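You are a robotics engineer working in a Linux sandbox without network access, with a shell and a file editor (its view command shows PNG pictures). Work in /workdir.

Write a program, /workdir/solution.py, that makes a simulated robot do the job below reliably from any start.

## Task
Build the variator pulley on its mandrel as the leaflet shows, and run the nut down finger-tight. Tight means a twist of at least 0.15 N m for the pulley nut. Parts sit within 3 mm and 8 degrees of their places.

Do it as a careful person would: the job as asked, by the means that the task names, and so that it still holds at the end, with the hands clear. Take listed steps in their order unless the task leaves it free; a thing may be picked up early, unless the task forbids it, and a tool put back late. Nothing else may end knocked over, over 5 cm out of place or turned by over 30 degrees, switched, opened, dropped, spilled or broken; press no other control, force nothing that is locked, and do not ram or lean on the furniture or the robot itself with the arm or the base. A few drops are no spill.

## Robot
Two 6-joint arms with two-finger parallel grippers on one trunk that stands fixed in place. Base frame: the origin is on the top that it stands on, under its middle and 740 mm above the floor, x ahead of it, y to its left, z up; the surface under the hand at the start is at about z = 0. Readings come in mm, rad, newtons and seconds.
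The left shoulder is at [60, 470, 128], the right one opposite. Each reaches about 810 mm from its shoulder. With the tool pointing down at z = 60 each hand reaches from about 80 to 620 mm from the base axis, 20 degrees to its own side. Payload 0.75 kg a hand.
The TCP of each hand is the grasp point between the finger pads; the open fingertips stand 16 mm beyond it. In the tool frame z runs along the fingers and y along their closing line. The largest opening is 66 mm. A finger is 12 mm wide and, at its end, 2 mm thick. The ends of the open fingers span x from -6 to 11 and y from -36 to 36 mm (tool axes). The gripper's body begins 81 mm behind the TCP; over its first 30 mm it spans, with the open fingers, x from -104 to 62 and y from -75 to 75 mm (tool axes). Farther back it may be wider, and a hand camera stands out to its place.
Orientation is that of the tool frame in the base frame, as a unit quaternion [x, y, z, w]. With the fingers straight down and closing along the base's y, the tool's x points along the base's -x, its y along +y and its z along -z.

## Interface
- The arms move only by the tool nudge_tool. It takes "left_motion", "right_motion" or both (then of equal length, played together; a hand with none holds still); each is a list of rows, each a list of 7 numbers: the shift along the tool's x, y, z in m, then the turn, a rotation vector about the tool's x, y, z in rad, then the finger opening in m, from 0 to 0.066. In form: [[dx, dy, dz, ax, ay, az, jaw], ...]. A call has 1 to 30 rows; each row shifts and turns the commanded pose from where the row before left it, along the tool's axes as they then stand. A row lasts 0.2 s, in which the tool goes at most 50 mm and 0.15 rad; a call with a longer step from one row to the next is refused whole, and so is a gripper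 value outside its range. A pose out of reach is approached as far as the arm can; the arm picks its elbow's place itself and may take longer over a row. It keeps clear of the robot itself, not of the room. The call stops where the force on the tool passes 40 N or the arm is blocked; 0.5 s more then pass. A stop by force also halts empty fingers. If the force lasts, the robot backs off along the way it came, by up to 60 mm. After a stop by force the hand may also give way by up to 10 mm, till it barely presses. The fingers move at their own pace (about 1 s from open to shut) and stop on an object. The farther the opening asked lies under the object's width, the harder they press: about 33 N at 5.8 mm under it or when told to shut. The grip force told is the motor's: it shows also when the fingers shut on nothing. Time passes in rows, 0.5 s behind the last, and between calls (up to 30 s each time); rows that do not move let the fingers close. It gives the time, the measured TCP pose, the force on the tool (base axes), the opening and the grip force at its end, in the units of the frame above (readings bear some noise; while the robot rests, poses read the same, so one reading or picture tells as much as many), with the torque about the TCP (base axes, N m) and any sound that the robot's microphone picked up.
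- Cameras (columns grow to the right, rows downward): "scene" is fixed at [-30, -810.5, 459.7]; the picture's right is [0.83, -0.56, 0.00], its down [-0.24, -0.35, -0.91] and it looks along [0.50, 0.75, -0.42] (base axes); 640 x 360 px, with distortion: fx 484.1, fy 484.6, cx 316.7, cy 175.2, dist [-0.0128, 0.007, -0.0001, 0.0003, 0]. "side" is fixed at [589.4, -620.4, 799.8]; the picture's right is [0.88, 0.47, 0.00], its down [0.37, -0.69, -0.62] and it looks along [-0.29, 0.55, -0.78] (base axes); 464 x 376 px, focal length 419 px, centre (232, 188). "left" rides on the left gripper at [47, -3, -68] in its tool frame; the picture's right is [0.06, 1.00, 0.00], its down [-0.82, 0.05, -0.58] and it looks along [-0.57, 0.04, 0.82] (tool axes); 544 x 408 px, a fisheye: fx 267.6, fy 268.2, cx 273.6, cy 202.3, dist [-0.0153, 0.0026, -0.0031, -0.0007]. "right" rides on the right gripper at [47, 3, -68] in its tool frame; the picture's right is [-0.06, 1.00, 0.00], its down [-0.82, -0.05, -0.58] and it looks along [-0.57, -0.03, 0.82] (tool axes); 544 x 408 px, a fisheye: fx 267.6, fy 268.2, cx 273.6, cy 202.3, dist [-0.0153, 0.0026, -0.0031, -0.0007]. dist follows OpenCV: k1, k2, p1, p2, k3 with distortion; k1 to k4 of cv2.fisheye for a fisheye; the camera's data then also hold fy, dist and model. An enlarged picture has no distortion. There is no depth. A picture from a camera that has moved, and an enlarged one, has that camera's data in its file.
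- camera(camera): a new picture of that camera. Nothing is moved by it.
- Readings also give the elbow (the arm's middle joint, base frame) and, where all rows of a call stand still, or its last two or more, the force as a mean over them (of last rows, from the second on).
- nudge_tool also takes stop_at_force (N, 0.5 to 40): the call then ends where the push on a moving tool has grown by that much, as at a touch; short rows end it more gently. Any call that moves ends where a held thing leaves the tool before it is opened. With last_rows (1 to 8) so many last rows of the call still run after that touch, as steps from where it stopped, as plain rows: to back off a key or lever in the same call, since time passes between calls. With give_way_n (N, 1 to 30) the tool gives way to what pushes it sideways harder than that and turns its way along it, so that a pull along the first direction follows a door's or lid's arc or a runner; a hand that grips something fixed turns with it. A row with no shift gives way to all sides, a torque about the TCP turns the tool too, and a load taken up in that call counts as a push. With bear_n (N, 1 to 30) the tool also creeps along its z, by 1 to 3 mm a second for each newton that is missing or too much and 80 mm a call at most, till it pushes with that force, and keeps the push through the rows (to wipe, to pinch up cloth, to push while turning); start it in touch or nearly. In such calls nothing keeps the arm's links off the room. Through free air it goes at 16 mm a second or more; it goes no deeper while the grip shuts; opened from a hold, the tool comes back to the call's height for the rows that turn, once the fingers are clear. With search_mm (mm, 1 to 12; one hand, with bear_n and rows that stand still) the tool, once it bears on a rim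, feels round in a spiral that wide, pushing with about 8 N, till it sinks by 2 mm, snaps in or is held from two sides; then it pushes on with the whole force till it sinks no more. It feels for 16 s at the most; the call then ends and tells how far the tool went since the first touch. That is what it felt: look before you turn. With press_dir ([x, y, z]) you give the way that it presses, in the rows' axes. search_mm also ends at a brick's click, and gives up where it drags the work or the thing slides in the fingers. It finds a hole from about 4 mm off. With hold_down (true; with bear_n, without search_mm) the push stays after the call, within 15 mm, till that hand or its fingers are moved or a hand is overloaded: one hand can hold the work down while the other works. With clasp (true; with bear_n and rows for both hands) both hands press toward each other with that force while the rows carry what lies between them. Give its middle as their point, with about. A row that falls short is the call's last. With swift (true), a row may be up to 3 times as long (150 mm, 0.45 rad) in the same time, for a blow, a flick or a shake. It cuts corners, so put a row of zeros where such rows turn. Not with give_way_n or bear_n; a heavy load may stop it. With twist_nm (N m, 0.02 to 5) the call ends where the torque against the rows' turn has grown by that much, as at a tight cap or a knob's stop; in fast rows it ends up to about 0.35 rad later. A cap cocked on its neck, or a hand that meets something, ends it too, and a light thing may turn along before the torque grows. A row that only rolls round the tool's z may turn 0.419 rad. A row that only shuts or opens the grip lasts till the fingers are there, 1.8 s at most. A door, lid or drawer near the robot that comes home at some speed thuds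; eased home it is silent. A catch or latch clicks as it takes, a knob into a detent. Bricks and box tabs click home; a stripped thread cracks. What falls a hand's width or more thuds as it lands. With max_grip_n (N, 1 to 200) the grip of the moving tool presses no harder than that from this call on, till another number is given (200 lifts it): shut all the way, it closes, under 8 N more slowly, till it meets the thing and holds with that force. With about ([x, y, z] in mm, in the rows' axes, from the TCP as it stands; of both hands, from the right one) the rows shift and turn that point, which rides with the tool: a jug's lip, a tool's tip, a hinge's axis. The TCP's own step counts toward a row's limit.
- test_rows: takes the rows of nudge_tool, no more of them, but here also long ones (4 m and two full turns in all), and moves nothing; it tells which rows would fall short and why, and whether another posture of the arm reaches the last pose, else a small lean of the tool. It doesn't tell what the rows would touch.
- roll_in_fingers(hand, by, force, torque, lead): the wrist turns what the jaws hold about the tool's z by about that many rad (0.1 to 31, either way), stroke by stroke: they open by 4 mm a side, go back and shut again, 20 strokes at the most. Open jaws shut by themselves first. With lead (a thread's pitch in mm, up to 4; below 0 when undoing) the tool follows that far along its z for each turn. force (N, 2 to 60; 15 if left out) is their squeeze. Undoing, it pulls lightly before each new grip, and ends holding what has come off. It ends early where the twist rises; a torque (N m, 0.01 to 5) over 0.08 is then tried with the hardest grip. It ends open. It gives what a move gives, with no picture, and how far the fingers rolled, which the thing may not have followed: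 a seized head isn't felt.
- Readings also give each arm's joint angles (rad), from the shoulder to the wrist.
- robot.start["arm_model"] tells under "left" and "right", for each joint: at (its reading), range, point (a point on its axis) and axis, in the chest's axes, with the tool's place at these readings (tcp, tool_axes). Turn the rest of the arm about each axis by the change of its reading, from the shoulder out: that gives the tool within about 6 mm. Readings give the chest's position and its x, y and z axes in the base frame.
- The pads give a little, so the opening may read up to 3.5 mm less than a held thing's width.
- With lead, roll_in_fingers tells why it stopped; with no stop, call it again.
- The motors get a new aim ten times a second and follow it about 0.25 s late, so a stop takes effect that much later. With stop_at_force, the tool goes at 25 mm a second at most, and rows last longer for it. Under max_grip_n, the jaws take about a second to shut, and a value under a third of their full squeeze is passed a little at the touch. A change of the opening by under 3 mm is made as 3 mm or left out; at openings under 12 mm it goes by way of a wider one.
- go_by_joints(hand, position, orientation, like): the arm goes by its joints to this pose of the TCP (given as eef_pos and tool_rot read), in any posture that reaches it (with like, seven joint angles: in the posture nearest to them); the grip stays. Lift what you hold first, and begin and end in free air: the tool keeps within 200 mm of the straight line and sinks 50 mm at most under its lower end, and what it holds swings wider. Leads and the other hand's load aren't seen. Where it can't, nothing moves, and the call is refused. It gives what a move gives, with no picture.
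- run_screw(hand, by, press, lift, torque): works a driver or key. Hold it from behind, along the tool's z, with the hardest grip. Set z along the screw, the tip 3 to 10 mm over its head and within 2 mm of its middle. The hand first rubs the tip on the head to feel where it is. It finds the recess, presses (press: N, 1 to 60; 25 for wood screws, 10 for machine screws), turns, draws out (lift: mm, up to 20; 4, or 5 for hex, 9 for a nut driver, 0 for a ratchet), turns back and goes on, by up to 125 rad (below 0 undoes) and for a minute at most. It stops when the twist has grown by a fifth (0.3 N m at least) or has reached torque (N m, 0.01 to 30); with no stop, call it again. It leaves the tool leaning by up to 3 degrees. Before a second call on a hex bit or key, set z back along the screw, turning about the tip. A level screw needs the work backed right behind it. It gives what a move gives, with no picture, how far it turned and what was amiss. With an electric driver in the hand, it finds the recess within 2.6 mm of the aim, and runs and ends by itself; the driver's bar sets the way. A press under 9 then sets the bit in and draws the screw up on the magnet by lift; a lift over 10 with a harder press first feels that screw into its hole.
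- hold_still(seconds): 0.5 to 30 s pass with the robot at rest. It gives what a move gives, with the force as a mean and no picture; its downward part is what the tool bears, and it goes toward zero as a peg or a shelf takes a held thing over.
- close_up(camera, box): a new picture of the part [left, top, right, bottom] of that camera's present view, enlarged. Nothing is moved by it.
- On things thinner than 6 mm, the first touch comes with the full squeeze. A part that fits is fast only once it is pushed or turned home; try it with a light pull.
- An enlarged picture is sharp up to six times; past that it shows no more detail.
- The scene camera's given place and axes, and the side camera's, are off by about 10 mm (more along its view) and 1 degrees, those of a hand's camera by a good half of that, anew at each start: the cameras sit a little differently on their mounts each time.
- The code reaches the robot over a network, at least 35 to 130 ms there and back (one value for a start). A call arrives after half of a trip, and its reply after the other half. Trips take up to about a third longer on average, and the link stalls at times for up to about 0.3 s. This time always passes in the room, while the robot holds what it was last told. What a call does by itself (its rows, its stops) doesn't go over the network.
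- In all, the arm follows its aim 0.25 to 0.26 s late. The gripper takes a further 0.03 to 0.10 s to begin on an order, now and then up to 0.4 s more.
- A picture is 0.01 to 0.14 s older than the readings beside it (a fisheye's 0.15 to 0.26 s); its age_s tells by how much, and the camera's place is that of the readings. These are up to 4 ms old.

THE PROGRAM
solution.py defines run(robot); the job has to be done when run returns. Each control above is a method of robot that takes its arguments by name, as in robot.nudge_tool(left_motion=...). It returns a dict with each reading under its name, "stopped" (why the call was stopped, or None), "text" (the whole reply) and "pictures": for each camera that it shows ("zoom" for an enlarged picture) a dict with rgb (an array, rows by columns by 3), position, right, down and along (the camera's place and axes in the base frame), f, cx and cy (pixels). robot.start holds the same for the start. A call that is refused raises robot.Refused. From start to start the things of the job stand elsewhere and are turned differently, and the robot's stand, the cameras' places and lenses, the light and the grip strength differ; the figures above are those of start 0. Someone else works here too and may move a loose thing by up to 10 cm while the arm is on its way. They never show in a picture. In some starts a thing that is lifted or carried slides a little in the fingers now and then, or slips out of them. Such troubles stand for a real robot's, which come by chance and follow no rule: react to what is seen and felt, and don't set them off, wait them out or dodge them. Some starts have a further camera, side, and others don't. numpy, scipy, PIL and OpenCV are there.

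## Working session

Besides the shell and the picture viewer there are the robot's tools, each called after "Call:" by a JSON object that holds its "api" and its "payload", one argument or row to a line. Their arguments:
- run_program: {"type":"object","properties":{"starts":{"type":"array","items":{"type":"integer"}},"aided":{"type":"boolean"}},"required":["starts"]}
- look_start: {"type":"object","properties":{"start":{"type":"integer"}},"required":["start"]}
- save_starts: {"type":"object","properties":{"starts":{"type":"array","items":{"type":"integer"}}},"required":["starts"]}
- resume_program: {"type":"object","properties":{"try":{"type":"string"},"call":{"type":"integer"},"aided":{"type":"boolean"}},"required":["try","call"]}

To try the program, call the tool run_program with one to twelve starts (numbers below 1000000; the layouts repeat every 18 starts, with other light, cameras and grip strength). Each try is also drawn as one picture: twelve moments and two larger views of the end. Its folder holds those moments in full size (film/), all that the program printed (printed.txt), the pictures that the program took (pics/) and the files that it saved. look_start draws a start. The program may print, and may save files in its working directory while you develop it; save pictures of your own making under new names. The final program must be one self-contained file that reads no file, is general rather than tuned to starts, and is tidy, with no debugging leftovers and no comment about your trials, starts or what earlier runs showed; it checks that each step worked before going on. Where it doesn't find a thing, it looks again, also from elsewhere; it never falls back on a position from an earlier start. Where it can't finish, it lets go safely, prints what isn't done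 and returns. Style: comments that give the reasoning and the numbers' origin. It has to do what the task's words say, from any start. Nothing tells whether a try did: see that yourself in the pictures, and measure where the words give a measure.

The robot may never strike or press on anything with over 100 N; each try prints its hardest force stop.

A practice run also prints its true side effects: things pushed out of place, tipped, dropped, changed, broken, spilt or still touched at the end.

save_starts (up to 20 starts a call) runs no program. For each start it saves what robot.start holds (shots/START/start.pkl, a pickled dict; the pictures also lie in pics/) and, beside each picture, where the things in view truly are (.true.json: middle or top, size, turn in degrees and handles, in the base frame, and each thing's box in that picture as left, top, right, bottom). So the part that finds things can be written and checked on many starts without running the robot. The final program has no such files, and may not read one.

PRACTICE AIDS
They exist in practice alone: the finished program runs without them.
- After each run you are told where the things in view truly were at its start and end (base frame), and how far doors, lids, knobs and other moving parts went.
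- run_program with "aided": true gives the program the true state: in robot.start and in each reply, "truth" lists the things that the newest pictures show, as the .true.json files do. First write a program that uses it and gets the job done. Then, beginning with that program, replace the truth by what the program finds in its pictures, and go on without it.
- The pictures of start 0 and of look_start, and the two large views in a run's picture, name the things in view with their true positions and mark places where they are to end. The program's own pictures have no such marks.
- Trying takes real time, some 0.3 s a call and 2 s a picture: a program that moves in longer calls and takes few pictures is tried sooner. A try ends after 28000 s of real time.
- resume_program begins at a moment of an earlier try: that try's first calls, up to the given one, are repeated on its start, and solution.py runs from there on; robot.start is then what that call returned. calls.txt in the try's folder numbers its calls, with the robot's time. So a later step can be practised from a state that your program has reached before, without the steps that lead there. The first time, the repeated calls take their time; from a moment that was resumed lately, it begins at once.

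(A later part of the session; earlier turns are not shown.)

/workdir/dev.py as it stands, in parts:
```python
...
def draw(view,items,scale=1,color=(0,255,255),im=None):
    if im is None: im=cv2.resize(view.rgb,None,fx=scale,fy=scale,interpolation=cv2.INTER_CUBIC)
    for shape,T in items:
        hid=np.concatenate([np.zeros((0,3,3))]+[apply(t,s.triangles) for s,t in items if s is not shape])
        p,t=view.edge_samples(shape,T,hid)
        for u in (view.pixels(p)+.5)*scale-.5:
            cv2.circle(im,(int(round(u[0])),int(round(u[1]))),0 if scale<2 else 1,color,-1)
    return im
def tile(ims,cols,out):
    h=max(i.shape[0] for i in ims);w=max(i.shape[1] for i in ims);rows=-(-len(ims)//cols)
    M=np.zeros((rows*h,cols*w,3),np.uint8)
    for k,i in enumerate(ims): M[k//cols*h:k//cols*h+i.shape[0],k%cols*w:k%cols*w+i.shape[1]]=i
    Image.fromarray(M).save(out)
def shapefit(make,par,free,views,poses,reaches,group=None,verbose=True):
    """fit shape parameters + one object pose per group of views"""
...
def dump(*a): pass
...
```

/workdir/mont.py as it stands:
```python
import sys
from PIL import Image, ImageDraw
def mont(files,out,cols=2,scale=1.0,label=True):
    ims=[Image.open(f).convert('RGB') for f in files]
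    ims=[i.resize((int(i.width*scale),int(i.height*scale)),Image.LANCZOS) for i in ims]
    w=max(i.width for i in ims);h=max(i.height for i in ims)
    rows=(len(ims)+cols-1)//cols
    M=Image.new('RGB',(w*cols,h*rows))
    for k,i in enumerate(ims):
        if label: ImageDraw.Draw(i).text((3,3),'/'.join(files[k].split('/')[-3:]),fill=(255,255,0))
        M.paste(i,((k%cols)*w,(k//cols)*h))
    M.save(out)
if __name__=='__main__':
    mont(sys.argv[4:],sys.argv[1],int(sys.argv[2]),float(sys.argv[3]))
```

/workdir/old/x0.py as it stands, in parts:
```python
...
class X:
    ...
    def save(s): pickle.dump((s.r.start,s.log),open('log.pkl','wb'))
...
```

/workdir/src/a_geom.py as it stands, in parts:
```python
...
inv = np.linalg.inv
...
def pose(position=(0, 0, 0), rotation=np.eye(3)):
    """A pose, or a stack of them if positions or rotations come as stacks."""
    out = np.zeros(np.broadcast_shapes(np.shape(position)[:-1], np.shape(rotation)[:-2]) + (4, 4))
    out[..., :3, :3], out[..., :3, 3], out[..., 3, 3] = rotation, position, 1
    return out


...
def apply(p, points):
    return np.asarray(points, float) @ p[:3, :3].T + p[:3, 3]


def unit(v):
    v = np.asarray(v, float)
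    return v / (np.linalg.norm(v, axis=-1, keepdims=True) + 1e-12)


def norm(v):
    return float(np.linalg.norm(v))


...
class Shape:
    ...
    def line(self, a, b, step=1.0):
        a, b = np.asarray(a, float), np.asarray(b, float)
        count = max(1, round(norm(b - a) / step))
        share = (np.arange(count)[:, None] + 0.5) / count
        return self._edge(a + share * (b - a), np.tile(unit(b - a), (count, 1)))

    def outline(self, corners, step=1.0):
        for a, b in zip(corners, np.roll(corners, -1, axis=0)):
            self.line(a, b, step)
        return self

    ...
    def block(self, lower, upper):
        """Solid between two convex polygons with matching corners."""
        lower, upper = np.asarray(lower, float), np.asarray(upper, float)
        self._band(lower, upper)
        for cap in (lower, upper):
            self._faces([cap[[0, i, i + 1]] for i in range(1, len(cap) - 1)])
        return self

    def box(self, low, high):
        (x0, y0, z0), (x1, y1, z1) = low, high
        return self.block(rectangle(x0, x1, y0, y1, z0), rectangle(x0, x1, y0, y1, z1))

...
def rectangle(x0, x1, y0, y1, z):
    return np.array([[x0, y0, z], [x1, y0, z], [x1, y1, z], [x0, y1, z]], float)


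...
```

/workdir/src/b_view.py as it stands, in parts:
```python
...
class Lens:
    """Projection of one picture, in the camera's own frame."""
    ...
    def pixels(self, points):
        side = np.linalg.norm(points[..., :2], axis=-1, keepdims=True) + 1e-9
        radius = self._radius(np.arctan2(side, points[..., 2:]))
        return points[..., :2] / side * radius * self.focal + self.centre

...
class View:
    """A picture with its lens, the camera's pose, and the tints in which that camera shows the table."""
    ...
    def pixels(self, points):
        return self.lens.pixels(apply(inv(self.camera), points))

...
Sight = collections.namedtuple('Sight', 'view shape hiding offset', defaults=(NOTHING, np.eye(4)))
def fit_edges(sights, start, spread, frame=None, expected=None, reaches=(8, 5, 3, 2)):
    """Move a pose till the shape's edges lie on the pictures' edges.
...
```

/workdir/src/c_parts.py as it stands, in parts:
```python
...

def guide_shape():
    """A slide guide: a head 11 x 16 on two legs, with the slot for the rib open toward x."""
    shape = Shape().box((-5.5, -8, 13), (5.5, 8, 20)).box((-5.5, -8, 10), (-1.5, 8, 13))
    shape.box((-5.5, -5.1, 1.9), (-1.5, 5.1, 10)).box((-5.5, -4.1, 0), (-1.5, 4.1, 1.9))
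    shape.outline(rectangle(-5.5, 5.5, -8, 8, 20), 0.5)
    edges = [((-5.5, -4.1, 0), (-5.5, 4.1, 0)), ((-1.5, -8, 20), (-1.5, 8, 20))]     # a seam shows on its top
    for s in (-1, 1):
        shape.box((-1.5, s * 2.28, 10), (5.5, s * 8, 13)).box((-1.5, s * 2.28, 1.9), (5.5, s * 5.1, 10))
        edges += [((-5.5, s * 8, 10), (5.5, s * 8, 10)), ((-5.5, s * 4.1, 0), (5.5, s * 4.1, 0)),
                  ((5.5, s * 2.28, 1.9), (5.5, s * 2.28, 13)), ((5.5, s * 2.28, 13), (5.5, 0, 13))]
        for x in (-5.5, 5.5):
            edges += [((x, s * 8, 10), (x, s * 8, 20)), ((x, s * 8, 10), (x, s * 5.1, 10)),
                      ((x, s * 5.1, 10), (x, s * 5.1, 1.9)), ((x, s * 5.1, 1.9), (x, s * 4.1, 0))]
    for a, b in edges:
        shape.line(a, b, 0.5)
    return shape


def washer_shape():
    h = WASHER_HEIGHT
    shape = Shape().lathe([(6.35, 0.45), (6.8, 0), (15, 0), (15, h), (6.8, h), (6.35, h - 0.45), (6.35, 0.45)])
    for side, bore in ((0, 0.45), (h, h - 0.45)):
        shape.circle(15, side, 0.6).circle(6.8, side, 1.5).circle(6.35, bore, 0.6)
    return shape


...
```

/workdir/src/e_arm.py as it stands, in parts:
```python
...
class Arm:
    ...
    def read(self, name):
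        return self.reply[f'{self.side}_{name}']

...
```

```bash
cd /workdir && d=runs/051_start128; e=runs/051_start129; sed -n 478,505p $e/out.txt | cut -c1-120; sed -n 742,775p $e/out.txt | cut -c1-140; cat src/m_nut.py;  python mont.py v/m.jpg 4 0.42 $d/k057* $d/k058* $d/k059* $d/k060* $d/k062* $d/k063* $d/k064*  $e/k118*
```

```text
   creep 3.4 0.52
   sink 2.4 [0.028 0.965 0.951] [2.4, 2.9, 2.4]
  grip 15.1 32.0 [-0.478  1.14  -0.066]
   firm 0.70 69  moved 0.70 70
  hold 0.7 69 [-0.159 -0.244 -1.124 -0.186 -1.036  0.422] 15.1
    [k075]
deliver right True [354.677  -0.301  69.315] lean 11
  stack 0.71 91 [-0.634 -0.491 -0.135] [ 0.913 -0.822 -0.374]
    [k076]
   firm 0.70 70  moved 0.70 71
  hold 0.7 70 [ 0.102 -0.022 -0.179  0.266  0.019 -0.511] 15.1
    [k077]
   creep 33.6 2.52
   creep 15.8 1.67
   creep 8.7 0.68
   creep 0.4 0.55
   sink 9.9 [-0.254  0.263 11.792] [2.5, 7.8, 6.7]
   sink 4.9 [-0.475  1.12  10.269] [5.2, 12.2, 14.2]
   wiggle [-1.199  1.409  3.418] [-8.7, -16.1, -0.1]
   sink 5.7 [-0.984  2.026 10.568] [-1.7, 1.3, 6.7]
   sink 0.7 [-0.639  2.871 10.322] [2.8, 9.8, 14.8]
   wiggle [-0.456  0.911  4.215] [-8.7, -15.4, -0.5]
   sink 6.5 [-0.544  0.907 11.28 ] [-0.9, 2.4, 6.5]
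   sink 1.5 [-0.676  1.711 10.507] [0.0, 4.0, 13.4]
   wiggle [-0.6   0.73  3.68] [-7.8, -14.4, -0.6]
   sink 6.2 [-1.561  1.105 10.458] [-5.4, -10.2, 4.1]
   sink 1.2 [-0.791  2.263 10.263] [3.6, 7.6, 15.8]
SETBACK it stuck 10 mm above its seat
  grip 18.4 31.8 [-0.125 -0.768 -1.99 ]
  turn 120 120  [-0.577 -0.775 -0.244] 18.0 [-15.4, -21.2, -0.1] [0.26, -0.09, 0.04]
  stack 0.68 74 [-0.031 -0.266  0.025] [-1.23   0.705 -0.025]
    [k117]
    [k118]
   colour 0.99
  NUT 0.81 163 0.23 [ 0.315 -0.525 -0.019] [ 0.843 -1.102  0.063]
   creep 31.0 0.75
   creep 5.6 0.76
   creep 1.8 1.84
   creep 0.6 0.49
   sink 0.0 [-0.554 -0.878 -5.123] [-4.1, -5.4, -1.1]
  grip 23.0 32.1 [-0.105 -0.486 -4.379]
SETBACK the fingers missed it
  stack 0.73 84 [-0.206 -0.299 -0.135] [-0.536  0.237 -0.09 ]
    [k119]
    [k120]
   colour 0.99
  NUT 0.79 156 -0.02 [-0.165 -0.125  0.118] [ 0.97  -1.005 -0.035]
   creep 22.4 0.48
   creep 12.5 0.34
   creep 3.4 0.53
   sink 2.4 [-0.329 -0.154  2.033] [14.2, 20.8, 3.1]
   sink 0.0 [-0.002 -0.792 -0.796] [13.7, 20.2, 2.8]
  grip 18.0 32.5 [ 0.311 -0.345 -0.846]
  turn 120 119  [-0.932 -0.441  0.101] 18.0 [8.4, 12.7, 10.9] [-0.38, 0.35, 0.13]
  stack 0.73 84 [ 0.045 -0.057  0.161] [-0.497  0.284 -0.314]
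    [k121]
    [k122]
   colour 0.99
  NUT 0.79 157 0.0 [-0.229 -0.178 -0.241] [ 0.962 -0.868 -0.232]
   creep 26.4 1.56
   creep 8.4 1.28
   creep 5.6 0.48


# --------------------------------------------------------------------------
# Running the nut down, in strokes of the hand's last joint.
# --------------------------------------------------------------------------

PITCH = 1.25            # of the M12 fine thread
STROKE = 240 * DEG      # four flats; it fits the joint's range wherever the flats stand
SEATED_TWIST = 0.12     # N m that end a fast stroke; the twist rises by as much again before the hand stands
TIGHT_TWIST = 0.27      # N m over the joint's friction: well above the 0.15 asked, as it is read to about 0.05
LEAST_TWIST = 0.18      # will do where a weak grip is pried open before that
LOOSE_GRIP = 30         # mm; the fingers pass the nut's corners by 4 mm a side


class NutRunner:
    def __init__(self, hands, stack):
        self.hands, self.stack = hands, stack
        self.hand = self.tool = None
        self.frictions = [0.05]     # the torque that is read at the end of free strokes
        self.stage, self.twist = self.run_down, 0.0

    @property
    def nut(self):
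        return self.stack.room.built(NUT)[0]

    @property
    def gap(self):
        """Between the nut and the washer."""
        return self.nut.in_frame[2, 3] - TIGHT_Z

    def measure(self, hand):
        """See how high the nut stands and where its flats are."""
        steps = [upright(Z * z, a * DEG) for z in (0, -2, 2) for a in (0, -20, 20)]
        fit = self.stack.inspect(self.stack.look(hand), self.nut, [0.4, 0.4, 3, 1, 1, 15], steps)
        say('  NUT', round(fit.match, 2), round(fit.support), round(self.gap, 2), fit.pose[:3, 3] - Z * TIGHT_Z, difference(fit.pose, self.nut.in_frame)[3:] / DEG)  # DBG
        if fit.match < 0.55:
            raise Setback('it cannot be made out')
        self.stack.put(self.nut, self.nut.seat, upright(Z * fit.pose[2, 3], heading(fit.pose[:, 0])))

    def on_flats(self, hand, roll):
        """The tool's pose on the pair of flats for which the last joint is nearest to that angle."""
        return min(self.nut.pose @ NUT.symmetries @ NUT.grips[0],
                   key=lambda tool: abs(hand.chain.reaching(tool)[ROLL] - roll))

    @contextlib.contextmanager
    def gripped(self, roll):
        """Hold the nut with the last joint near that angle, and keep track of how far it is turned."""
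        hand = self.hand = min(self.hands, key=lambda hand: (hand.chain.strain(raised(self.on_flats(hand, 0), 10)),
                                                             norm(self.nut.middle - hand.chain.shoulder)))
        hand.opening = LOOSE_GRIP
        hand.travel(raised(self.on_flats(hand, roll), 26))
        self.measure(hand)
        tool = self.on_flats(hand, roll)
        with hand.gripping(tool, NUT.widths[0]):
            self.tool, before = raised(tool, hand.height_over(tool)), hand.q[ROLL]
            yield hand
            angle = hand.q[ROLL] - before
            drop = min(PITCH * angle / (2 * math.pi), max(self.gap, 0))
            self.stack.put(self.nut, self.nut.seat, self.nut.in_frame @ upright(-Z * drop, -angle))

    def turn(self, angles, push=0, **options):
        """Take the hand along the thread, clockwise by these angles from where it took hold."""
        path = [raised(turned(-Z * a, self.nut.middle) @ self.tool, -push - PITCH * a / (2 * math.pi)) for a in angles]
        free = self.hand.follow([self.hand.chain.reaching(tool) for tool in path], learn=False, **options)
        say('  turn', round(angles[-1] / DEG), round(difference(self.tool, self.hand.tool)[5] / DEG), (self.hand.reply['stopped'] or '')[:70], (self.hand.tool - path[-1])[:3, 3], self.hand.read('grip_width'), self.hand.read('contact_force'), self.hand.read('wrist_torque'))  # DBG
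        return free

    def run_down(self):
        """One fast stroke; at half the speed when the nut is about to seat. A push of 3 mm, some 5 N, starts the thread."""
        with self.gripped(-STROKE / 2) as hand:
            stroke = STROKE if self.gap > 1.2 else STROKE / 2
            if self.turn(np.linspace(0, stroke, 31)[1:], 3 * (self.gap > THREAD_Z - TIGHT_Z - 1.5), twist_nm=SEATED_TWIST):
                self.frictions.append(hand.read('wrist_torque')[2])
            else:
                self.stage = self.tighten

    def tighten(self):
        """Turn on in small steps till the twist is there, or till the flats begin to pry the fingers open."""
        with self.gripped(-STROKE / 4) as hand:
            width, friction, twists = hand.read('grip_width'), np.clip(np.median(self.frictions), 0, 0.15), [0, 0]
            for angle in np.arange(4, 90, 4) * DEG:
                if not self.turn([angle], rest=3):
                    break
                twists.append(hand.read('wrist_torque')[2] - friction)
                if np.mean(twists[-2:]) > TIGHT_TWIST or hand.read('grip_width') > width + 0.5:
                    break
        self.twist = np.convolve(twists, [0.5, 0.5]).max()
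        say('  TWIST', round(self.twist, 2), friction, round(self.gap, 2))  # DBG
        if self.twist > LEAST_TWIST:
            self.stage = self.back_off if self.gap > 1.5 else None
        elif self.twist < SEATED_TWIST:
            self.stage = self.run_down

    def back_off(self):
        """The nut binds before it is down: undo a stroke, to start afresh."""
        with self.gripped(STROKE / 2):
            self.turn(np.linspace(0, -STROKE, 31)[1:], twist_nm=2 * TIGHT_TWIST)
        self.stage = self.run_down
```

View /workdir/v/m.jpg

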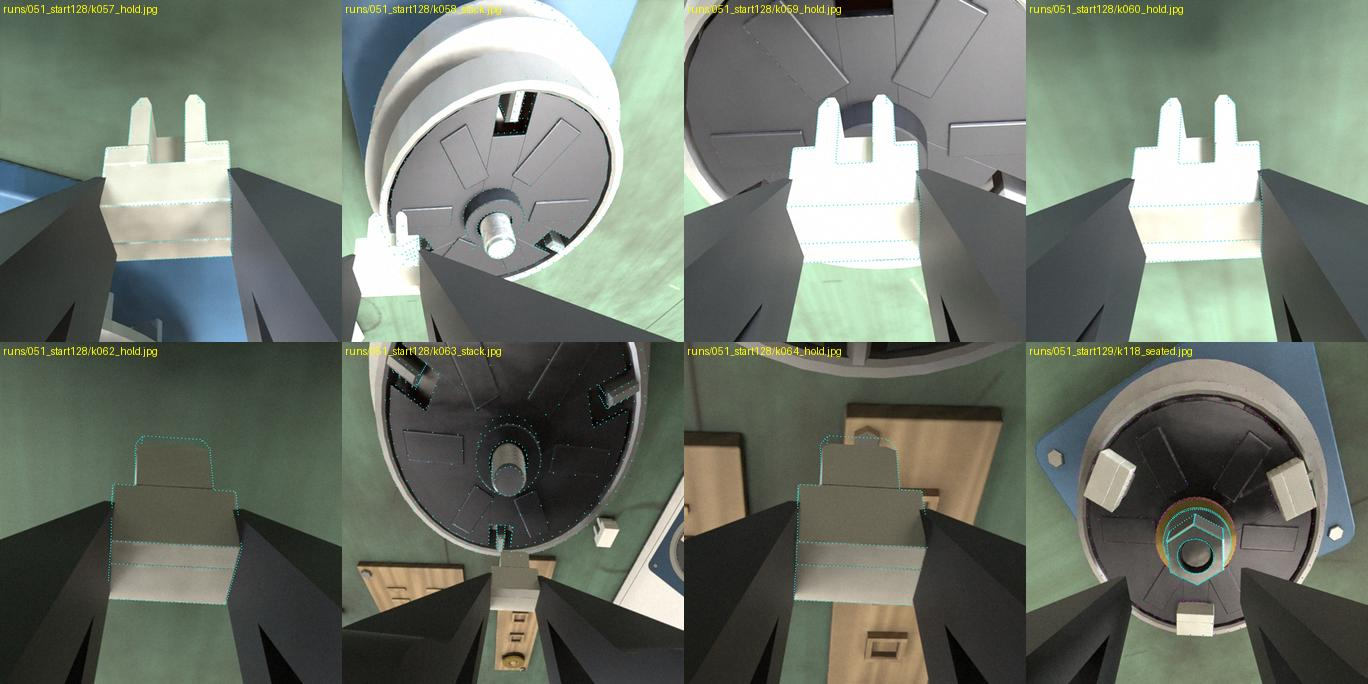

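```bash
cd /workdir && d=runs/051_start128; e=runs/051_start129; f=runs/051_start134; python - <<'E'
from PIL import Image
import glob
fs=['runs/051_start128/k064_hold.jpg','runs/051_start129/k077_hold.jpg','runs/051_start134/k084_hold.jpg','runs/051_start134/k125_hold.jpg','runs/051_start134/k127_hold.jpg','runs/051_start128/k057_hold.jpg']
M=Image.new('RGB',(1500,1000))
for i,f in enumerate(fs):
    im=Image.open(f); M.paste(im.crop((220,170,650,600)).resize((500,500),Image.LANCZOS),((i%3)*500,(i//3)*500))
M.save('v/m.jpg',quality=92)
E
```

```text
(no output)
```

View /workdir/v/m.jpg

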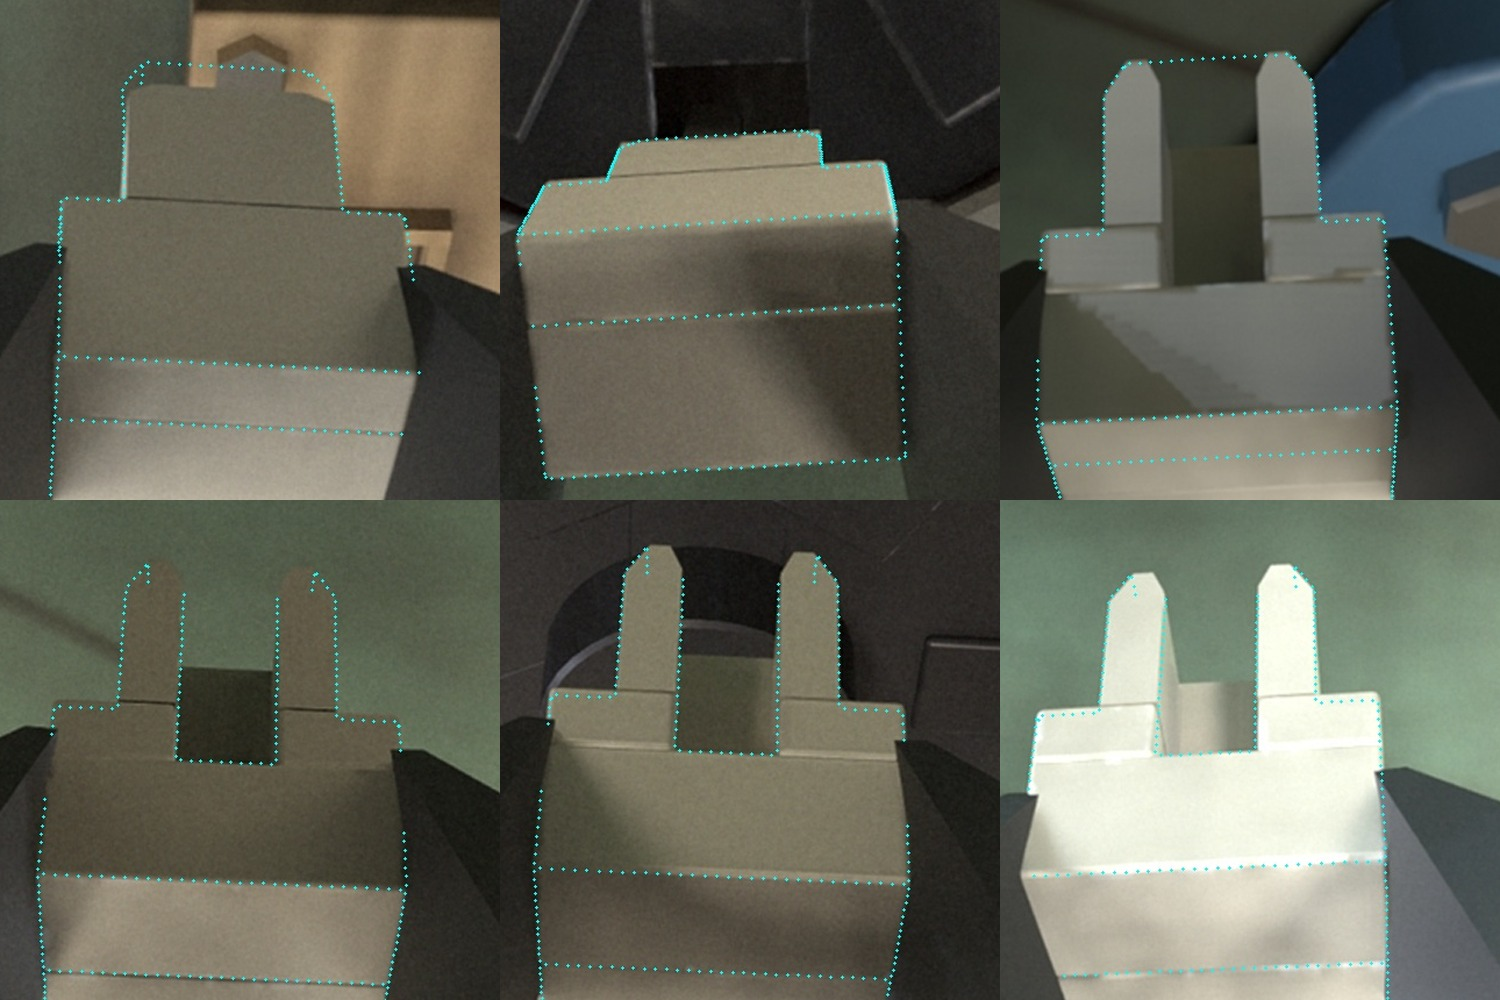

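```bash
cd /workdir && cat dev.py | head -40; cat ed.py; ls runs/*/d*_hold.pkl | wc -l; ls runs/*/d*_inspect.pkl | wc -l; grep -l "dump_hold\|_hold.pkl" *.py
```

```text
import glob,json,pickle,os
for _f in sorted(glob.glob('/workdir/src/[a-y]_*.py')): exec(compile(open(_f).read(),_f,'exec'))
from PIL import Image
np.set_printoptions(precision=2,suppress=True,linewidth=200)
def pic(f):
    d=json.load(open(f[:-4]+'.json')); d['rgb']=np.array(Image.open(f).convert('RGB')); return d
def draw(view,items,scale=1,color=(0,255,255),im=None):
    if im is None: im=cv2.resize(view.rgb,None,fx=scale,fy=scale,interpolation=cv2.INTER_CUBIC)
    for shape,T in items:
        hid=np.concatenate([np.zeros((0,3,3))]+[apply(t,s.triangles) for s,t in items if s is not shape])
        p,t=view.edge_samples(shape,T,hid)
        for u in (view.pixels(p)+.5)*scale-.5:
            cv2.circle(im,(int(round(u[0])),int(round(u[1]))),0 if scale<2 else 1,color,-1)
    return im
def tile(ims,cols,out):
    h=max(i.shape[0] for i in ims);w=max(i.shape[1] for i in ims);rows=-(-len(ims)//cols)
    M=np.zeros((rows*h,cols*w,3),np.uint8)
    for k,i in enumerate(ims): M[k//cols*h:k//cols*h+i.shape[0],k%cols*w:k%cols*w+i.shape[1]]=i
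    Image.fromarray(M).save(out)
def shapefit(make,par,free,views,poses,reaches,group=None,verbose=True):
    """fit shape parameters + one object pose per group of views"""
    par=dict(par); poses=[p.copy() for p in poses]; group=group or list(range(len(views)))
    for reach in reaches:
        sh=make(**par); shs=[]
        for k in free:
            shs.append(make(**{**par,k:par[k]+1e-4}))
        n=len(free)+6*len(poses); H=np.eye(n)*1e-3; g=np.zeros(n); rows=[]
        for v,gi in zip(views,group):
            T=poses[gi]; eye=apply(inv(T),v.eye)
            P,Tn=sh.samples(eye); seen=v.sees(apply(T,P),apply(T,sh.triangles))
            P,Tn=P[seen],Tn[seen]; W=apply(T,P)
            px,nr=v.edge_normals(W,Tn@T[:3,:3].T)
            off,st=v.find_edges(px,nr,reach)
            J=np.zeros((len(P),n))
            for j,s2 in enumerate(shs):
                P2=s2.samples(eye)[0]
                if len(P2)!=len(seen): P2=2*sh.samples(eye)[0]-make(**{**par,free[j]:par[free[j]]-1e-4}).samples(eye)[0]
                J[:,j]=np.sum((v.pixels(apply(T,P2[seen]))-px)*nr,1)/1e-4
            for j in range(6):
                d=np.zeros(6);d[j]=1e-4
import sys
def sub(f,a,b,n=1):
    p='/workdir/src/'+f+('' if f.endswith('.py') else '.py'); s=open(p).read()
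    assert s.count(a)>=1, (f,'missing',a[:60])
    assert n==0 or s.count(a)==n, (f,s.count(a),a[:60])
    open(p,'w').write(s.replace(a,b))
2435
2068
dev.py
solution.py
t6.py
x1.py
```

```bash
cd /workdir && cat t6.py | head -30; cat > u1.py <<'E'
exec(open('dev.py').read())
def say(*a): pass
def load(f):
    d=pickle.load(open(f,'rb')); rgb=cv2.imdecode(d['jpg'],1)
    v=View.__new__(View); L=Lens.__new__(Lens); L.__dict__.update(d['lens'])
    pic=dict(rgb=rgb,f=L.focal[0],fy=L.focal[1],cx=L.centre[0]+.5,cy=L.centre[1]+.5,model=L.model,dist=L.dist)
    v=View(pic,d['camera'],d['table']); v.blockers=d['blockers']
    return v,d
if __name__=='__main__':
    G=[]
    for f in sorted(glob.glob('runs/0[345]*/d*_hold.pkl')):
        d=pickle.load(open(f,'rb'))
        if d['kind']=='slide guide': G.append(f)
    print(len(G)); json.dump(G,open('guide_holds.json','w'))
E
OMP_NUM_THREADS=1 python u1.py
```

```text
from dev import *
R=pickle.load(open('v/ident_17.pkl','rb'))+pickle.load(open('v/ident_15.pkl','rb'))
V=[];P=[]
for s,d,ref,rows,things in R:
    if rows and rows[0][0]=='washer' and rows[0][2]<8: V.append(unpack(d)); T=rows[0][1].pose; P.append(WASHER.equivalent(T,np.eye(4)))
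for f in sorted(glob.glob('runs/024*/d*_hold.pkl')):
    d=pickle.load(open(f,'rb'))
    if d['kind']=='washer':
        v=unpack(d); V.append(v); P.append(WASHER.equivalent(fit_held(v,WASHER,d['tips'],d['expected']).pose,np.eye(4)))
def w(h=3,R=15,rt=6.7,rb=6.13,c=0.6,rl=6.13):
    s=Shape().lathe([(rb,0),(R,0),(R,h),(rt,h),(rb,h-c),(rb,0)],48)
    for r,z,n in((R,0,150),(R,h,150),(rt,h,64),(rb,h-c,64),(rl,0.0,64)): s.circle(r,z,2*math.pi*r/n)
    return s
par,P=shapefit(w,dict(h=3,R=15,rt=6.7,rb=6.13,c=0.6,rl=6.13),['h','rt','rb','c'],V,P,[4,3,2,2])
ims=[]
for v,T in zip(V,P):
    c=np.int32(v.pixels(apply(T,Z*1.5))); r=int(v.scale(T[:3,3])*9); crop=v.rgb[c[1]-r:c[1]+r,c[0]-r:c[0]+r]
    ims.append(cv2.resize(crop,(300,300),interpolation=cv2.INTER_CUBIC))
tile(ims[:15],5,'v/a.jpg')
332
```

```bash
cd /workdir && cat > u2.py <<'E'
from u1 import *
G=[f for f in json.load(open('guide_holds.json')) if 'start134' not in f]
def model(zb=0,xb=-5.5,seams=False,inner=None,tips=False):
    shape = Shape().box((-5.5, -8, 13), (5.5, 8, 20)).box((-5.5, -8, 10), (-1.5, 8, 13))
    shape.box((-5.5, -5.1, 1.9), (-1.5, 5.1, 10)).block(rectangle(xb,-1.5,-4.1,4.1,0),rectangle(-5.5,-1.5,-5.1,5.1,1.9))
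    shape.outline(rectangle(-5.5, 5.5, -8, 8, 20), 0.5)
    edges = [((-5.5, -4.1, zb), (-5.5, 4.1, zb)), ((-1.5, -8, 20), (-1.5, 8, 20))]
    if inner is not None: edges+=[((-1.5,-2.28,inner),(-1.5,2.28,inner))]
    if seams: edges+=[((-5.5,-5.1,10),(-5.5,5.1,10))]
    for s in (-1, 1):
        shape.box((-1.5, s * 2.28, 10), (5.5, s * 8, 13)).box((-1.5, s * 2.28, 1.9), (5.5, s * 5.1, 10))
        edges += [((-5.5, s * 8, 10), (5.5, s * 8, 10)), ((-1.5 if zb else -5.5, s * 4.1, 0), (5.5, s * 4.1, 0)),
                  ((5.5, s * 2.28, 1.9), (5.5, s * 2.28, 13)), ((5.5, s * 2.28, 13), (5.5, 0, 13))]
        if seams: edges+=[((5.5,s*2.28,10),(5.5,s*5.1,10))]
        for x in (-5.5, 5.5):
            edges += [((x, s * 8, 10), (x, s * 8, 20)), ((x, s * 8, 10), (x, s * 5.1, 10)),
                      ((x, s * 5.1, 10), (x, s * 5.1, 1.9))]
            if x>0 or not zb: edges+=[((x, s * 5.1, 1.9), (x, s * 4.1, 0))]
    for a, b in edges: shape.line(a, b, 0.5)
    return shape
if __name__=='__main__':
    D=[]
    for f in G[::2]:
        v,d=load(f); e=apply(inv(d['expected']),v.eye); D.append((v,d,unit(e-Z*10)))
    back=[x for x in D if x[2][0]<-0.3]; front=[x for x in D if x[2][0]>0.3]
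    print(len(back),len(front),len(D))
    def ev(sh,S):
        r=[fit_edges([Sight(v,sh)],d['expected'],[1.5,1.5,1.5,3,3,3],d['tips'],reaches=(12,8,5,3,2))[1:] for v,d,_ in S]
        return np.mean(r,0)
    for zb in (0,0.5,0.9,1.2,1.5,1.9,2.3): print('zb',zb,ev(model(zb,-4.4 if zb else -5.5),back),ev(model(zb,-4.4 if zb else -5.5,True),back))
    for zi in (None,0,0.5,1,1.5,1.9,2.5): print('inner',zi,ev(model(1.9,-4.4,False,zi),front),ev(model(1.9,-4.4,True,zi),front))
E
OMP_NUM_THREADS=1 python u2.py
```

```text
49 36 148
zb 0 [ 0.66 55.95] [ 0.67 67.38]
zb 0.5 [ 0.7 63.3] [ 0.69 69.67]
zb 0.9 [ 0.71 66.39] [ 0.68 66.67]
zb 1.2 [ 0.72 68.57] [ 0.7  72.13]
zb 1.5 [ 0.73 70.22] [ 0.73 77.75]
zb 1.9 [ 0.74 73.79] [ 0.74 81.13]
zb 2.3 [ 0.74 73.69] [ 0.74 82.01]
inner None [ 0.72 87.63] [ 0.72 90.96]
inner 0 [ 0.72 87.46] [ 0.71 89.65]
inner 0.5 [ 0.72 88.4 ] [ 0.72 90.81]
inner 1 [ 0.72 88.02] [ 0.72 91.96]
inner 1.5 [ 0.72 86.88] [ 0.72 90.3 ]
inner 1.9 [ 0.72 86.08] [ 0.71 89.74]
inner 2.5 [ 0.72 86.34] [ 0.71 90.04]
```

```bash
cd /workdir && cat > u3.py <<'E'
from u2 import *
D=[]
for f in G:
    d=pickle.load(open(f,'rb')); e=unit(apply(inv(d['expected']),d['camera'][:3,3])-Z*10); D.append((f,e))
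sel=[]
for want in [(0.9,0,0.4),(0.6,0,0.8),(-0.9,0,0.4),(-0.6,0,0.8),(0,0.9,0.4),(0.9,0,-0.3),(-0.9,0,-0.3),(0,-0.9,-0.3)]:
    f,e=max([x for x in D if x[0] not in sel],key=lambda x:x[1]@unit(want)); sel.append(f); print(f,e)
sh=model(2.0,-4.4,True,1.0); ims=[]
for f in sel:
    v,d=load(f); fit=fit_edges([Sight(v,sh)],d['expected'],[1.5,1.5,1.5,3,3,3],d['tips'],reaches=(12,8,5,3,2))
    v.rgb=np.uint8(255*(v.rgb/255)**0.7)
    im=draw(v,[(sh,fit.pose)],2); c=np.int32(v.pixels(apply(fit.pose,Z*8))*2); r=260
    im=np.pad(im,((r,r),(r,r),(0,0)))[c[1]:c[1]+2*r,c[0]:c[0]+2*r]; ims.append(cv2.resize(im,(400,400),interpolation=cv2.INTER_AREA))
tile(ims,4,'v/m.jpg')
E
OMP_NUM_THREADS=1 python u3.py
```

```text
runs/051_start135/d037_hold.pkl [0.97 0.02 0.24]
runs/038_start111/d045_hold.pkl [ 0.6  -0.01  0.8 ]
runs/050_start61/d049_hold.pkl [-0.94  0.03  0.35]
runs/050_start43/d036_hold.pkl [-0.6 -0.   0.8]
runs/051_start127/d038_hold.pkl [-0.    0.97  0.25]
runs/051_start135/d038_hold.pkl [0.98 0.03 0.19]
runs/038_start109/d036_hold.pkl [-0.99  0.05 -0.13]
runs/030_start2/d055_hold.pkl [ 0.01 -0.78  0.62]
```

View /workdir/v/m.jpg

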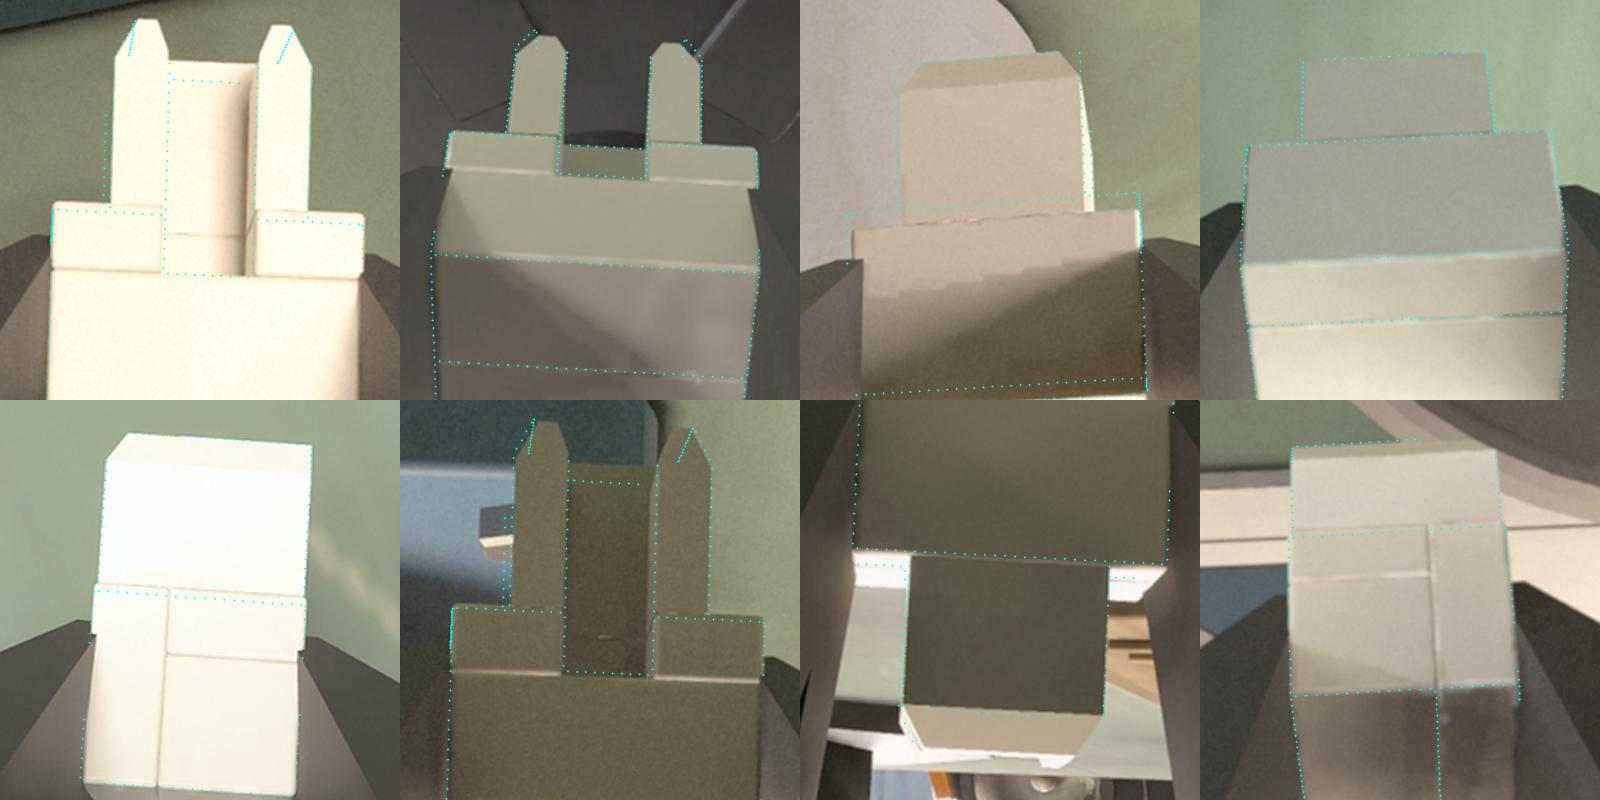

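```bash
cd /workdir && sed -n 40,70p dev.py; cat > u4.py <<'E'
from u2 import *
def gm(zh=10,zs=13,zt=1.9,xb=-4.4,yo=4.1,yi=3.2,leg=5.1,slot=2.28,xs=-1.5,xl=5.5,hw=8,side=True,fix=True):
    shape = Shape().box((-5.5, -hw, zs), (5.5, hw, 20)).box((-5.5, -hw, zh), (xs, hw, zs))
    shape.box((-5.5, -leg, zt), (xs, leg, zh)).block(rectangle(xb,xs,-yo,yo,0),rectangle(-5.5,xs,-leg,leg,zt))
    E=[]
    R=rectangle(-5.5, 5.5, -hw, hw, 20); E+=[(R[i],R[(i+1)%4],n) for i,n in enumerate((22,32,22,32))]
    E+= [((xb, -yo, 0), (xb, yo, 0),12),((-5.5,-leg,zt),(-5.5,leg,zt),20), ((xs, -hw, 20), (xs, hw, 20),32),((-5.5,-hw,zh),(-5.5,hw,zh),32),((xs,-slot,0),(xs,slot,0),9),((5.5,-slot,zs),(5.5,slot,zs),9)]
    for s in (-1, 1):
        shape.box((xs, s * slot, zh), (5.5, s * hw, zs)).box((xs, s * slot, zt), (xl, s * leg, zh)).block(rectangle(xs,xl,s*yi,s*yo,0),rectangle(xs,xl,s*slot,s*leg,zt))
        E += [((-5.5, s * hw, zh), (5.5, s * hw, zh),22), ((xb, s * yo, 0), (xl, s * yo, 0),20),
              ((xl, s * slot, zt), (xl, s * slot, zh),16),((5.5, s * slot, zh), (5.5, s * slot, zs),6), ((5.5,s*slot,zh),(5.5,s*hw,zh),11),((xl,s*slot,zt),(xl,s*yi,0),4),((xl,s*yi,0),(xl,s*yo,0),2),
              ((-5.5,s*hw,zh),(-5.5,s*hw,20),20),((5.5,s*hw,zh),(5.5,s*hw,20),20),((-5.5,s*leg,zh),(-5.5,s*leg,zt),16),((xl,s*leg,zh),(xl,s*leg,zt),16),
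              ((-5.5,s*leg,zt),(xb,s*yo,0),4),((xl,s*leg,zt),(xl,s*yo,0),4)]
        if side: E+=[((xs,s*hw,zh),(xs,s*hw,20),20),((xs,s*hw,zs),(5.5,s*hw,zs),14),((5.5,s*slot,zs),(5.5,s*hw,zs),11)]
        if side>1: E+=[((-5.5,s*leg,zt),(xl,s*leg,zt),22)]
    for a, b,n in E: shape.line(a, b, norm(np.subtract(a,b))/n)
    return shape
if __name__=='__main__':
    V=[];P=[];sh=gm()
    D=[]
    for f in G:
        d=pickle.load(open(f,'rb')); e=unit(apply(inv(d['expected']),d['camera'][:3,3])-Z*10); D.append((f,e))
    D.sort(key=lambda x:x[1][2])
    for f,e in D[:110:2]+D[110::12]:
        v,d=load(f); 
        fits=[fit_edges([Sight(v,sh)],d['expected']@pose(Z*z),[2,2,2,4,4,4],d['tips'],reaches=(12,8,5,3,2)) for z in (0,-1,1)]
        fit=max(fits,key=lambda f:f.support)
        if fit.match>0.62: V.append(v);P.append(fit.pose)
    print(len(V))
    par=dict(zh=10,zs=13,zt=1.9,xb=-4.4,yo=4.1,yi=3.2,leg=5.1,slot=2.28,xs=-1.5,xl=5.49,hw=8)
    par,P=shapefit(gm,par,['zh','zs','zt','xb','yo','yi','leg','slot','xs','xl'],V,P,[6,5,4,3,2,2])
    ims=[]; sh=gm(**par)
    for v,T in list(zip(V,P))[:24:2]:
        v.rgb=np.uint8(255*(v.rgb/255)**0.7)
        im=draw(v,[(sh,T)],2); c=np.int32(v.pixels(apply(T,Z*8))*2); r=260
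        im=np.pad(im,((r,r),(r,r),(0,0)))[c[1]:c[1]+2*r,c[0]:c[0]+2*r]; ims.append(cv2.resize(im,(380,380),interpolation=cv2.INTER_AREA))
    tile(ims,4,'v/m.jpg')
E
OMP_NUM_THREADS=1 python u4.py
```

```text
                d=np.zeros(6);d[j]=1e-4
                J[:,len(free)+6*gi+j]=np.sum((v.pixels(apply(displaced(T,d),P))-px)*nr,1)/1e-4
            rows.append((J,off,st))
        J,off,st=[np.vstack(a) for a in zip(*rows)]
        x=np.zeros(n); damp=np.r_[np.full(len(free),.05),np.tile([.01,.01,.01,100,100,100],len(poses))]
        for sp in [reach/2,reach/2,reach/3,reach/3,reach/4,reach/4]:
            sp=max(sp,.7)
            w=edge_weights(off-(J@x)[:,None],st,sp); ws=w.sum(1)
            x=np.linalg.solve(J.T@(J*ws[:,None])/sp**2+np.diag(damp),J.T@(w*off).sum(1)/sp**2)
        for j,k in enumerate(free): par[k]+=x[j]
        poses=[displaced(T,x[len(free)+6*i:][:6]) for i,T in enumerate(poses)]
    C=np.linalg.inv(J.T@(J*ws[:,None])/sp**2+np.diag(damp))
    if verbose: print('match',ws.mean().round(2),'rms',np.sqrt((w*(off-(J@x)[:,None])**2).sum()/w.sum()).round(2),{k:(round(float(par[k]),2),round(float(C[j,j]**.5),2)) for j,k in enumerate(free)})
    return par,poses
def pnp(view,pts,px,T):
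    from scipy.optimize import least_squares
    r=least_squares(lambda x:np.r_[(view.pixels(apply(displaced(T,x),pts))-px).ravel(),x[3:]*10],np.zeros(6)); return displaced(T,r.x)
COL=[(220,0,0),(0,140,0),(0,0,230),(200,140,0),(160,0,160),(0,160,160),(0,0,0)]
def plot(series,title='',size=(400,300),lines=False,xl=None,yl=None):
    W,H=size; im=np.full((H,W,3),255,np.uint8); A=np.vstack([np.c_[x,y] for x,y in series])
    lo,hi=A.min(0),A.max(0)
    if xl: lo[0],hi[0]=xl
    if yl: lo[1],hi[1]=yl
    sp=np.maximum(hi-lo,1e-9); lo=lo-.05*sp; sp=sp*1.1
    f=lambda x,y:(int((x-lo[0])/sp[0]*W),int(H-(y-lo[1])/sp[1]*H))
    for k in (0,1):
        st=10**np.floor(np.log10(sp[k]/4)); st*= 1 if sp[k]/st<12 else 2 if sp[k]/st<24 else 5
        for v in np.arange(np.ceil(lo[k]/st),(lo[k]+sp[k])/st)*st:
            c=(150,)*3 if abs(v)<1e-9 else (225,)*3
            if k==0: u=f(v,0)[0]; cv2.line(im,(u,0),(u,H),c); cv2.putText(im,'%g'%v,(u+2,H-3),0,.35,(0,0,0))
            else: u=f(0,v)[1]; cv2.line(im,(0,u),(W,u),c); cv2.putText(im,'%g'%v,(2,u-2),0,.35,(0,0,0))
68
match 0.75 rms 0.56 {'zh': (9.67, 0.0), 'zs': (13.0, 0.0), 'zt': (2.01, 0.01), 'xb': (-4.42, 0.01), 'yo': (3.84, 0.01), 'yi': (2.95, 0.01), 'leg': (5.07, 0.0), 'slot': (2.34, 0.0), 'xs': (-1.51, 0.0), 'xl': (5.57, 0.0)}
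```

View /workdir/v/m.jpg

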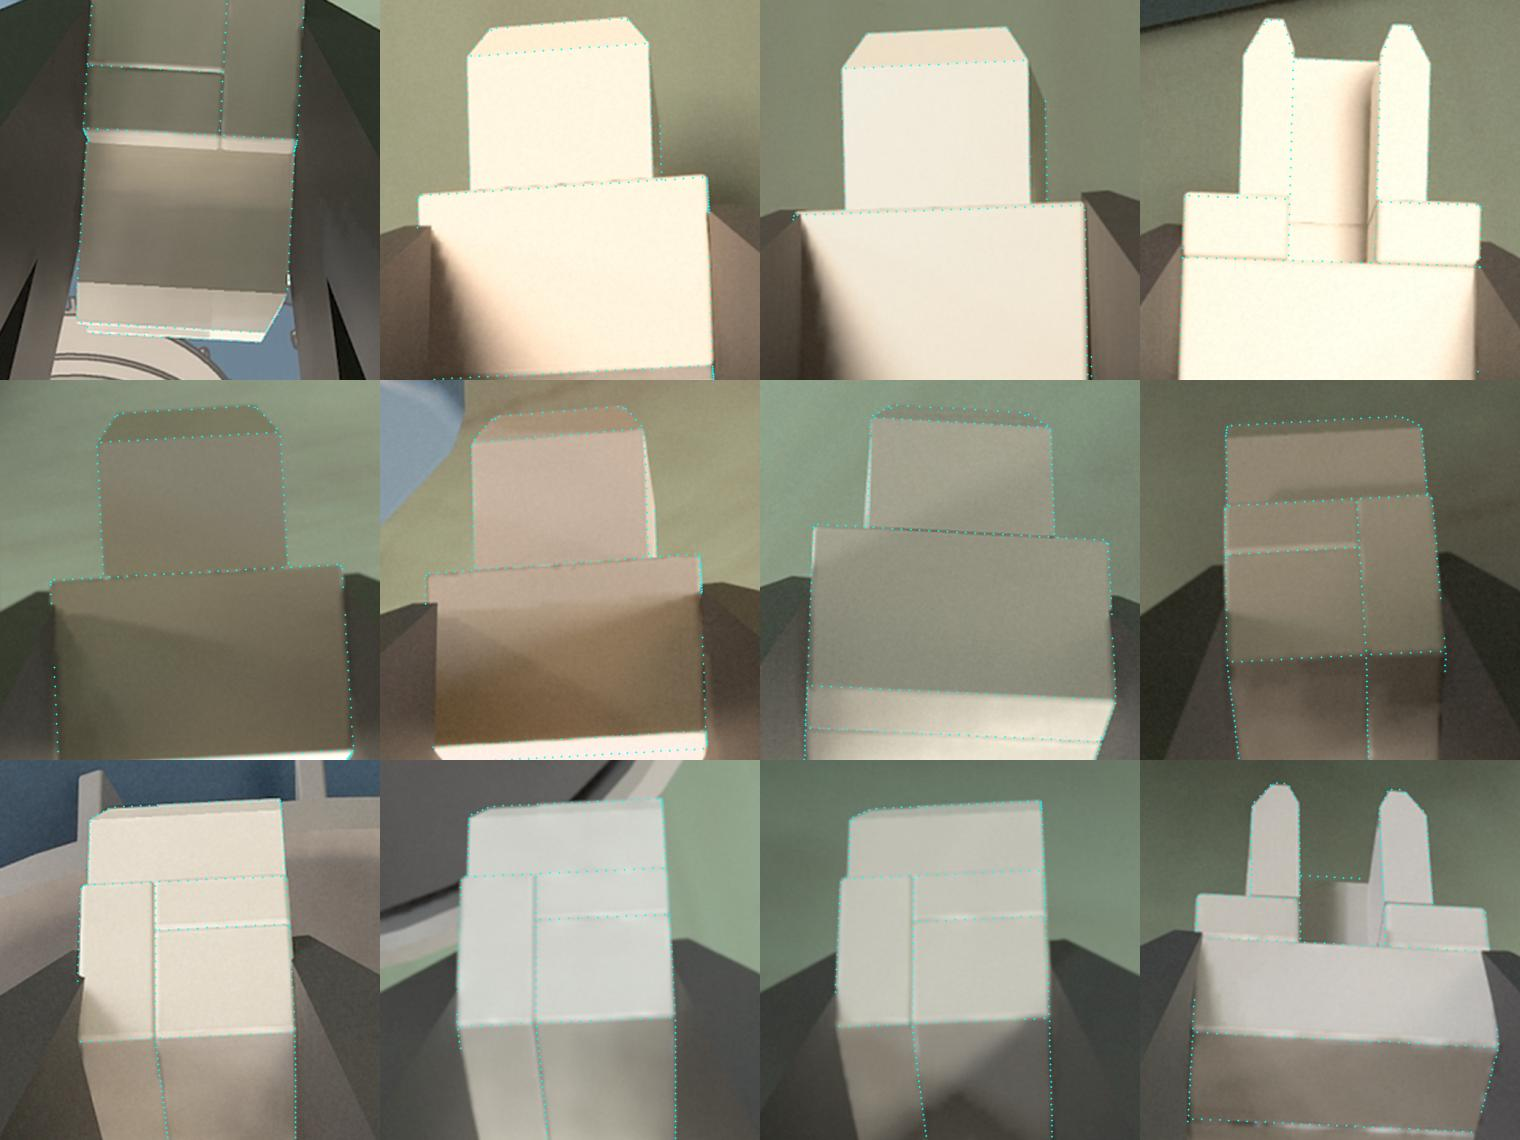

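```bash
cd /workdir && cp -r src old/src_051 && cat > e5.py <<'E'
from ed import sub
s=open('src/c_parts.py').read()
a=s.index('def guide_shape():'); b=s.index('def washer_shape():')
s=s[:a]+'''def guide_shape():
    """A slide guide: a head 11 x 16 on a back and two legs with tapered ends. The slot for the rib is open toward x."""
    back, seam, front, slot, leg, neck = -5.5, -1.5, 5.5, 2.32, 5.08, 9.7
    shape = Shape().box((back, -8, 13), (front, 8, 20)).box((back, -8, neck), (seam, 8, 13))
    shape.box((back, -leg, 2), (seam, leg, neck)).block(rectangle(-4.4, seam, -3.85, 3.85, 0), rectangle(back, seam, -leg, leg, 2))
    shape.outline(rectangle(back, front, -8, 8, 20), 0.5)
    for s in (-1, 1):
        shape.box((seam, s * slot, neck), (front, s * 8, 13)).box((seam, s * slot, 2), (front, s * leg, neck))
        shape.block(rectangle(seam, front, s * 2.95, s * 3.85, 0), rectangle(seam, front, s * slot, s * leg, 2))
        # Only the seams tell front from back when it is seen from above.
        for track in ([(back, 8, 20), (back, 8, neck), (front, 8, neck), (front, 8, 20)],
                      [(back, 8, neck), (back, 0, neck)], [(front, 8, neck), (front, slot, neck)],
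                      [(seam, 0, 20), (seam, 8, 20), (seam, 8, neck)], [(seam, 8, 13), (front, 8, 13), (front, 0, 13)],
                      [(back, leg, neck), (back, leg, 2), (-4.4, 3.85, 0), (-4.4, 0, 0)], [(back, leg, 2), (back, 0, 2)],
                      [(front, leg, neck), (front, leg, 2), (front, 3.85, 0), (-4.4, 3.85, 0)],
                      [(front, slot, 13), (front, slot, 2), (front, 2.95, 0)]):
            for a, b in itertools.pairwise(np.array(track) * (1, s, 1)):
                shape.line(a, b, 0.55)
    return shape


'''+s[b:]
open('src/c_parts.py','w').write(s)
E
python e5.py; python --version; grep -n "pairwise" src/*.py
```

```text
Python 3.13.15
src/c_parts.py:123:            for a, b in itertools.pairwise(np.array(track) * (1, s, 1)):
```

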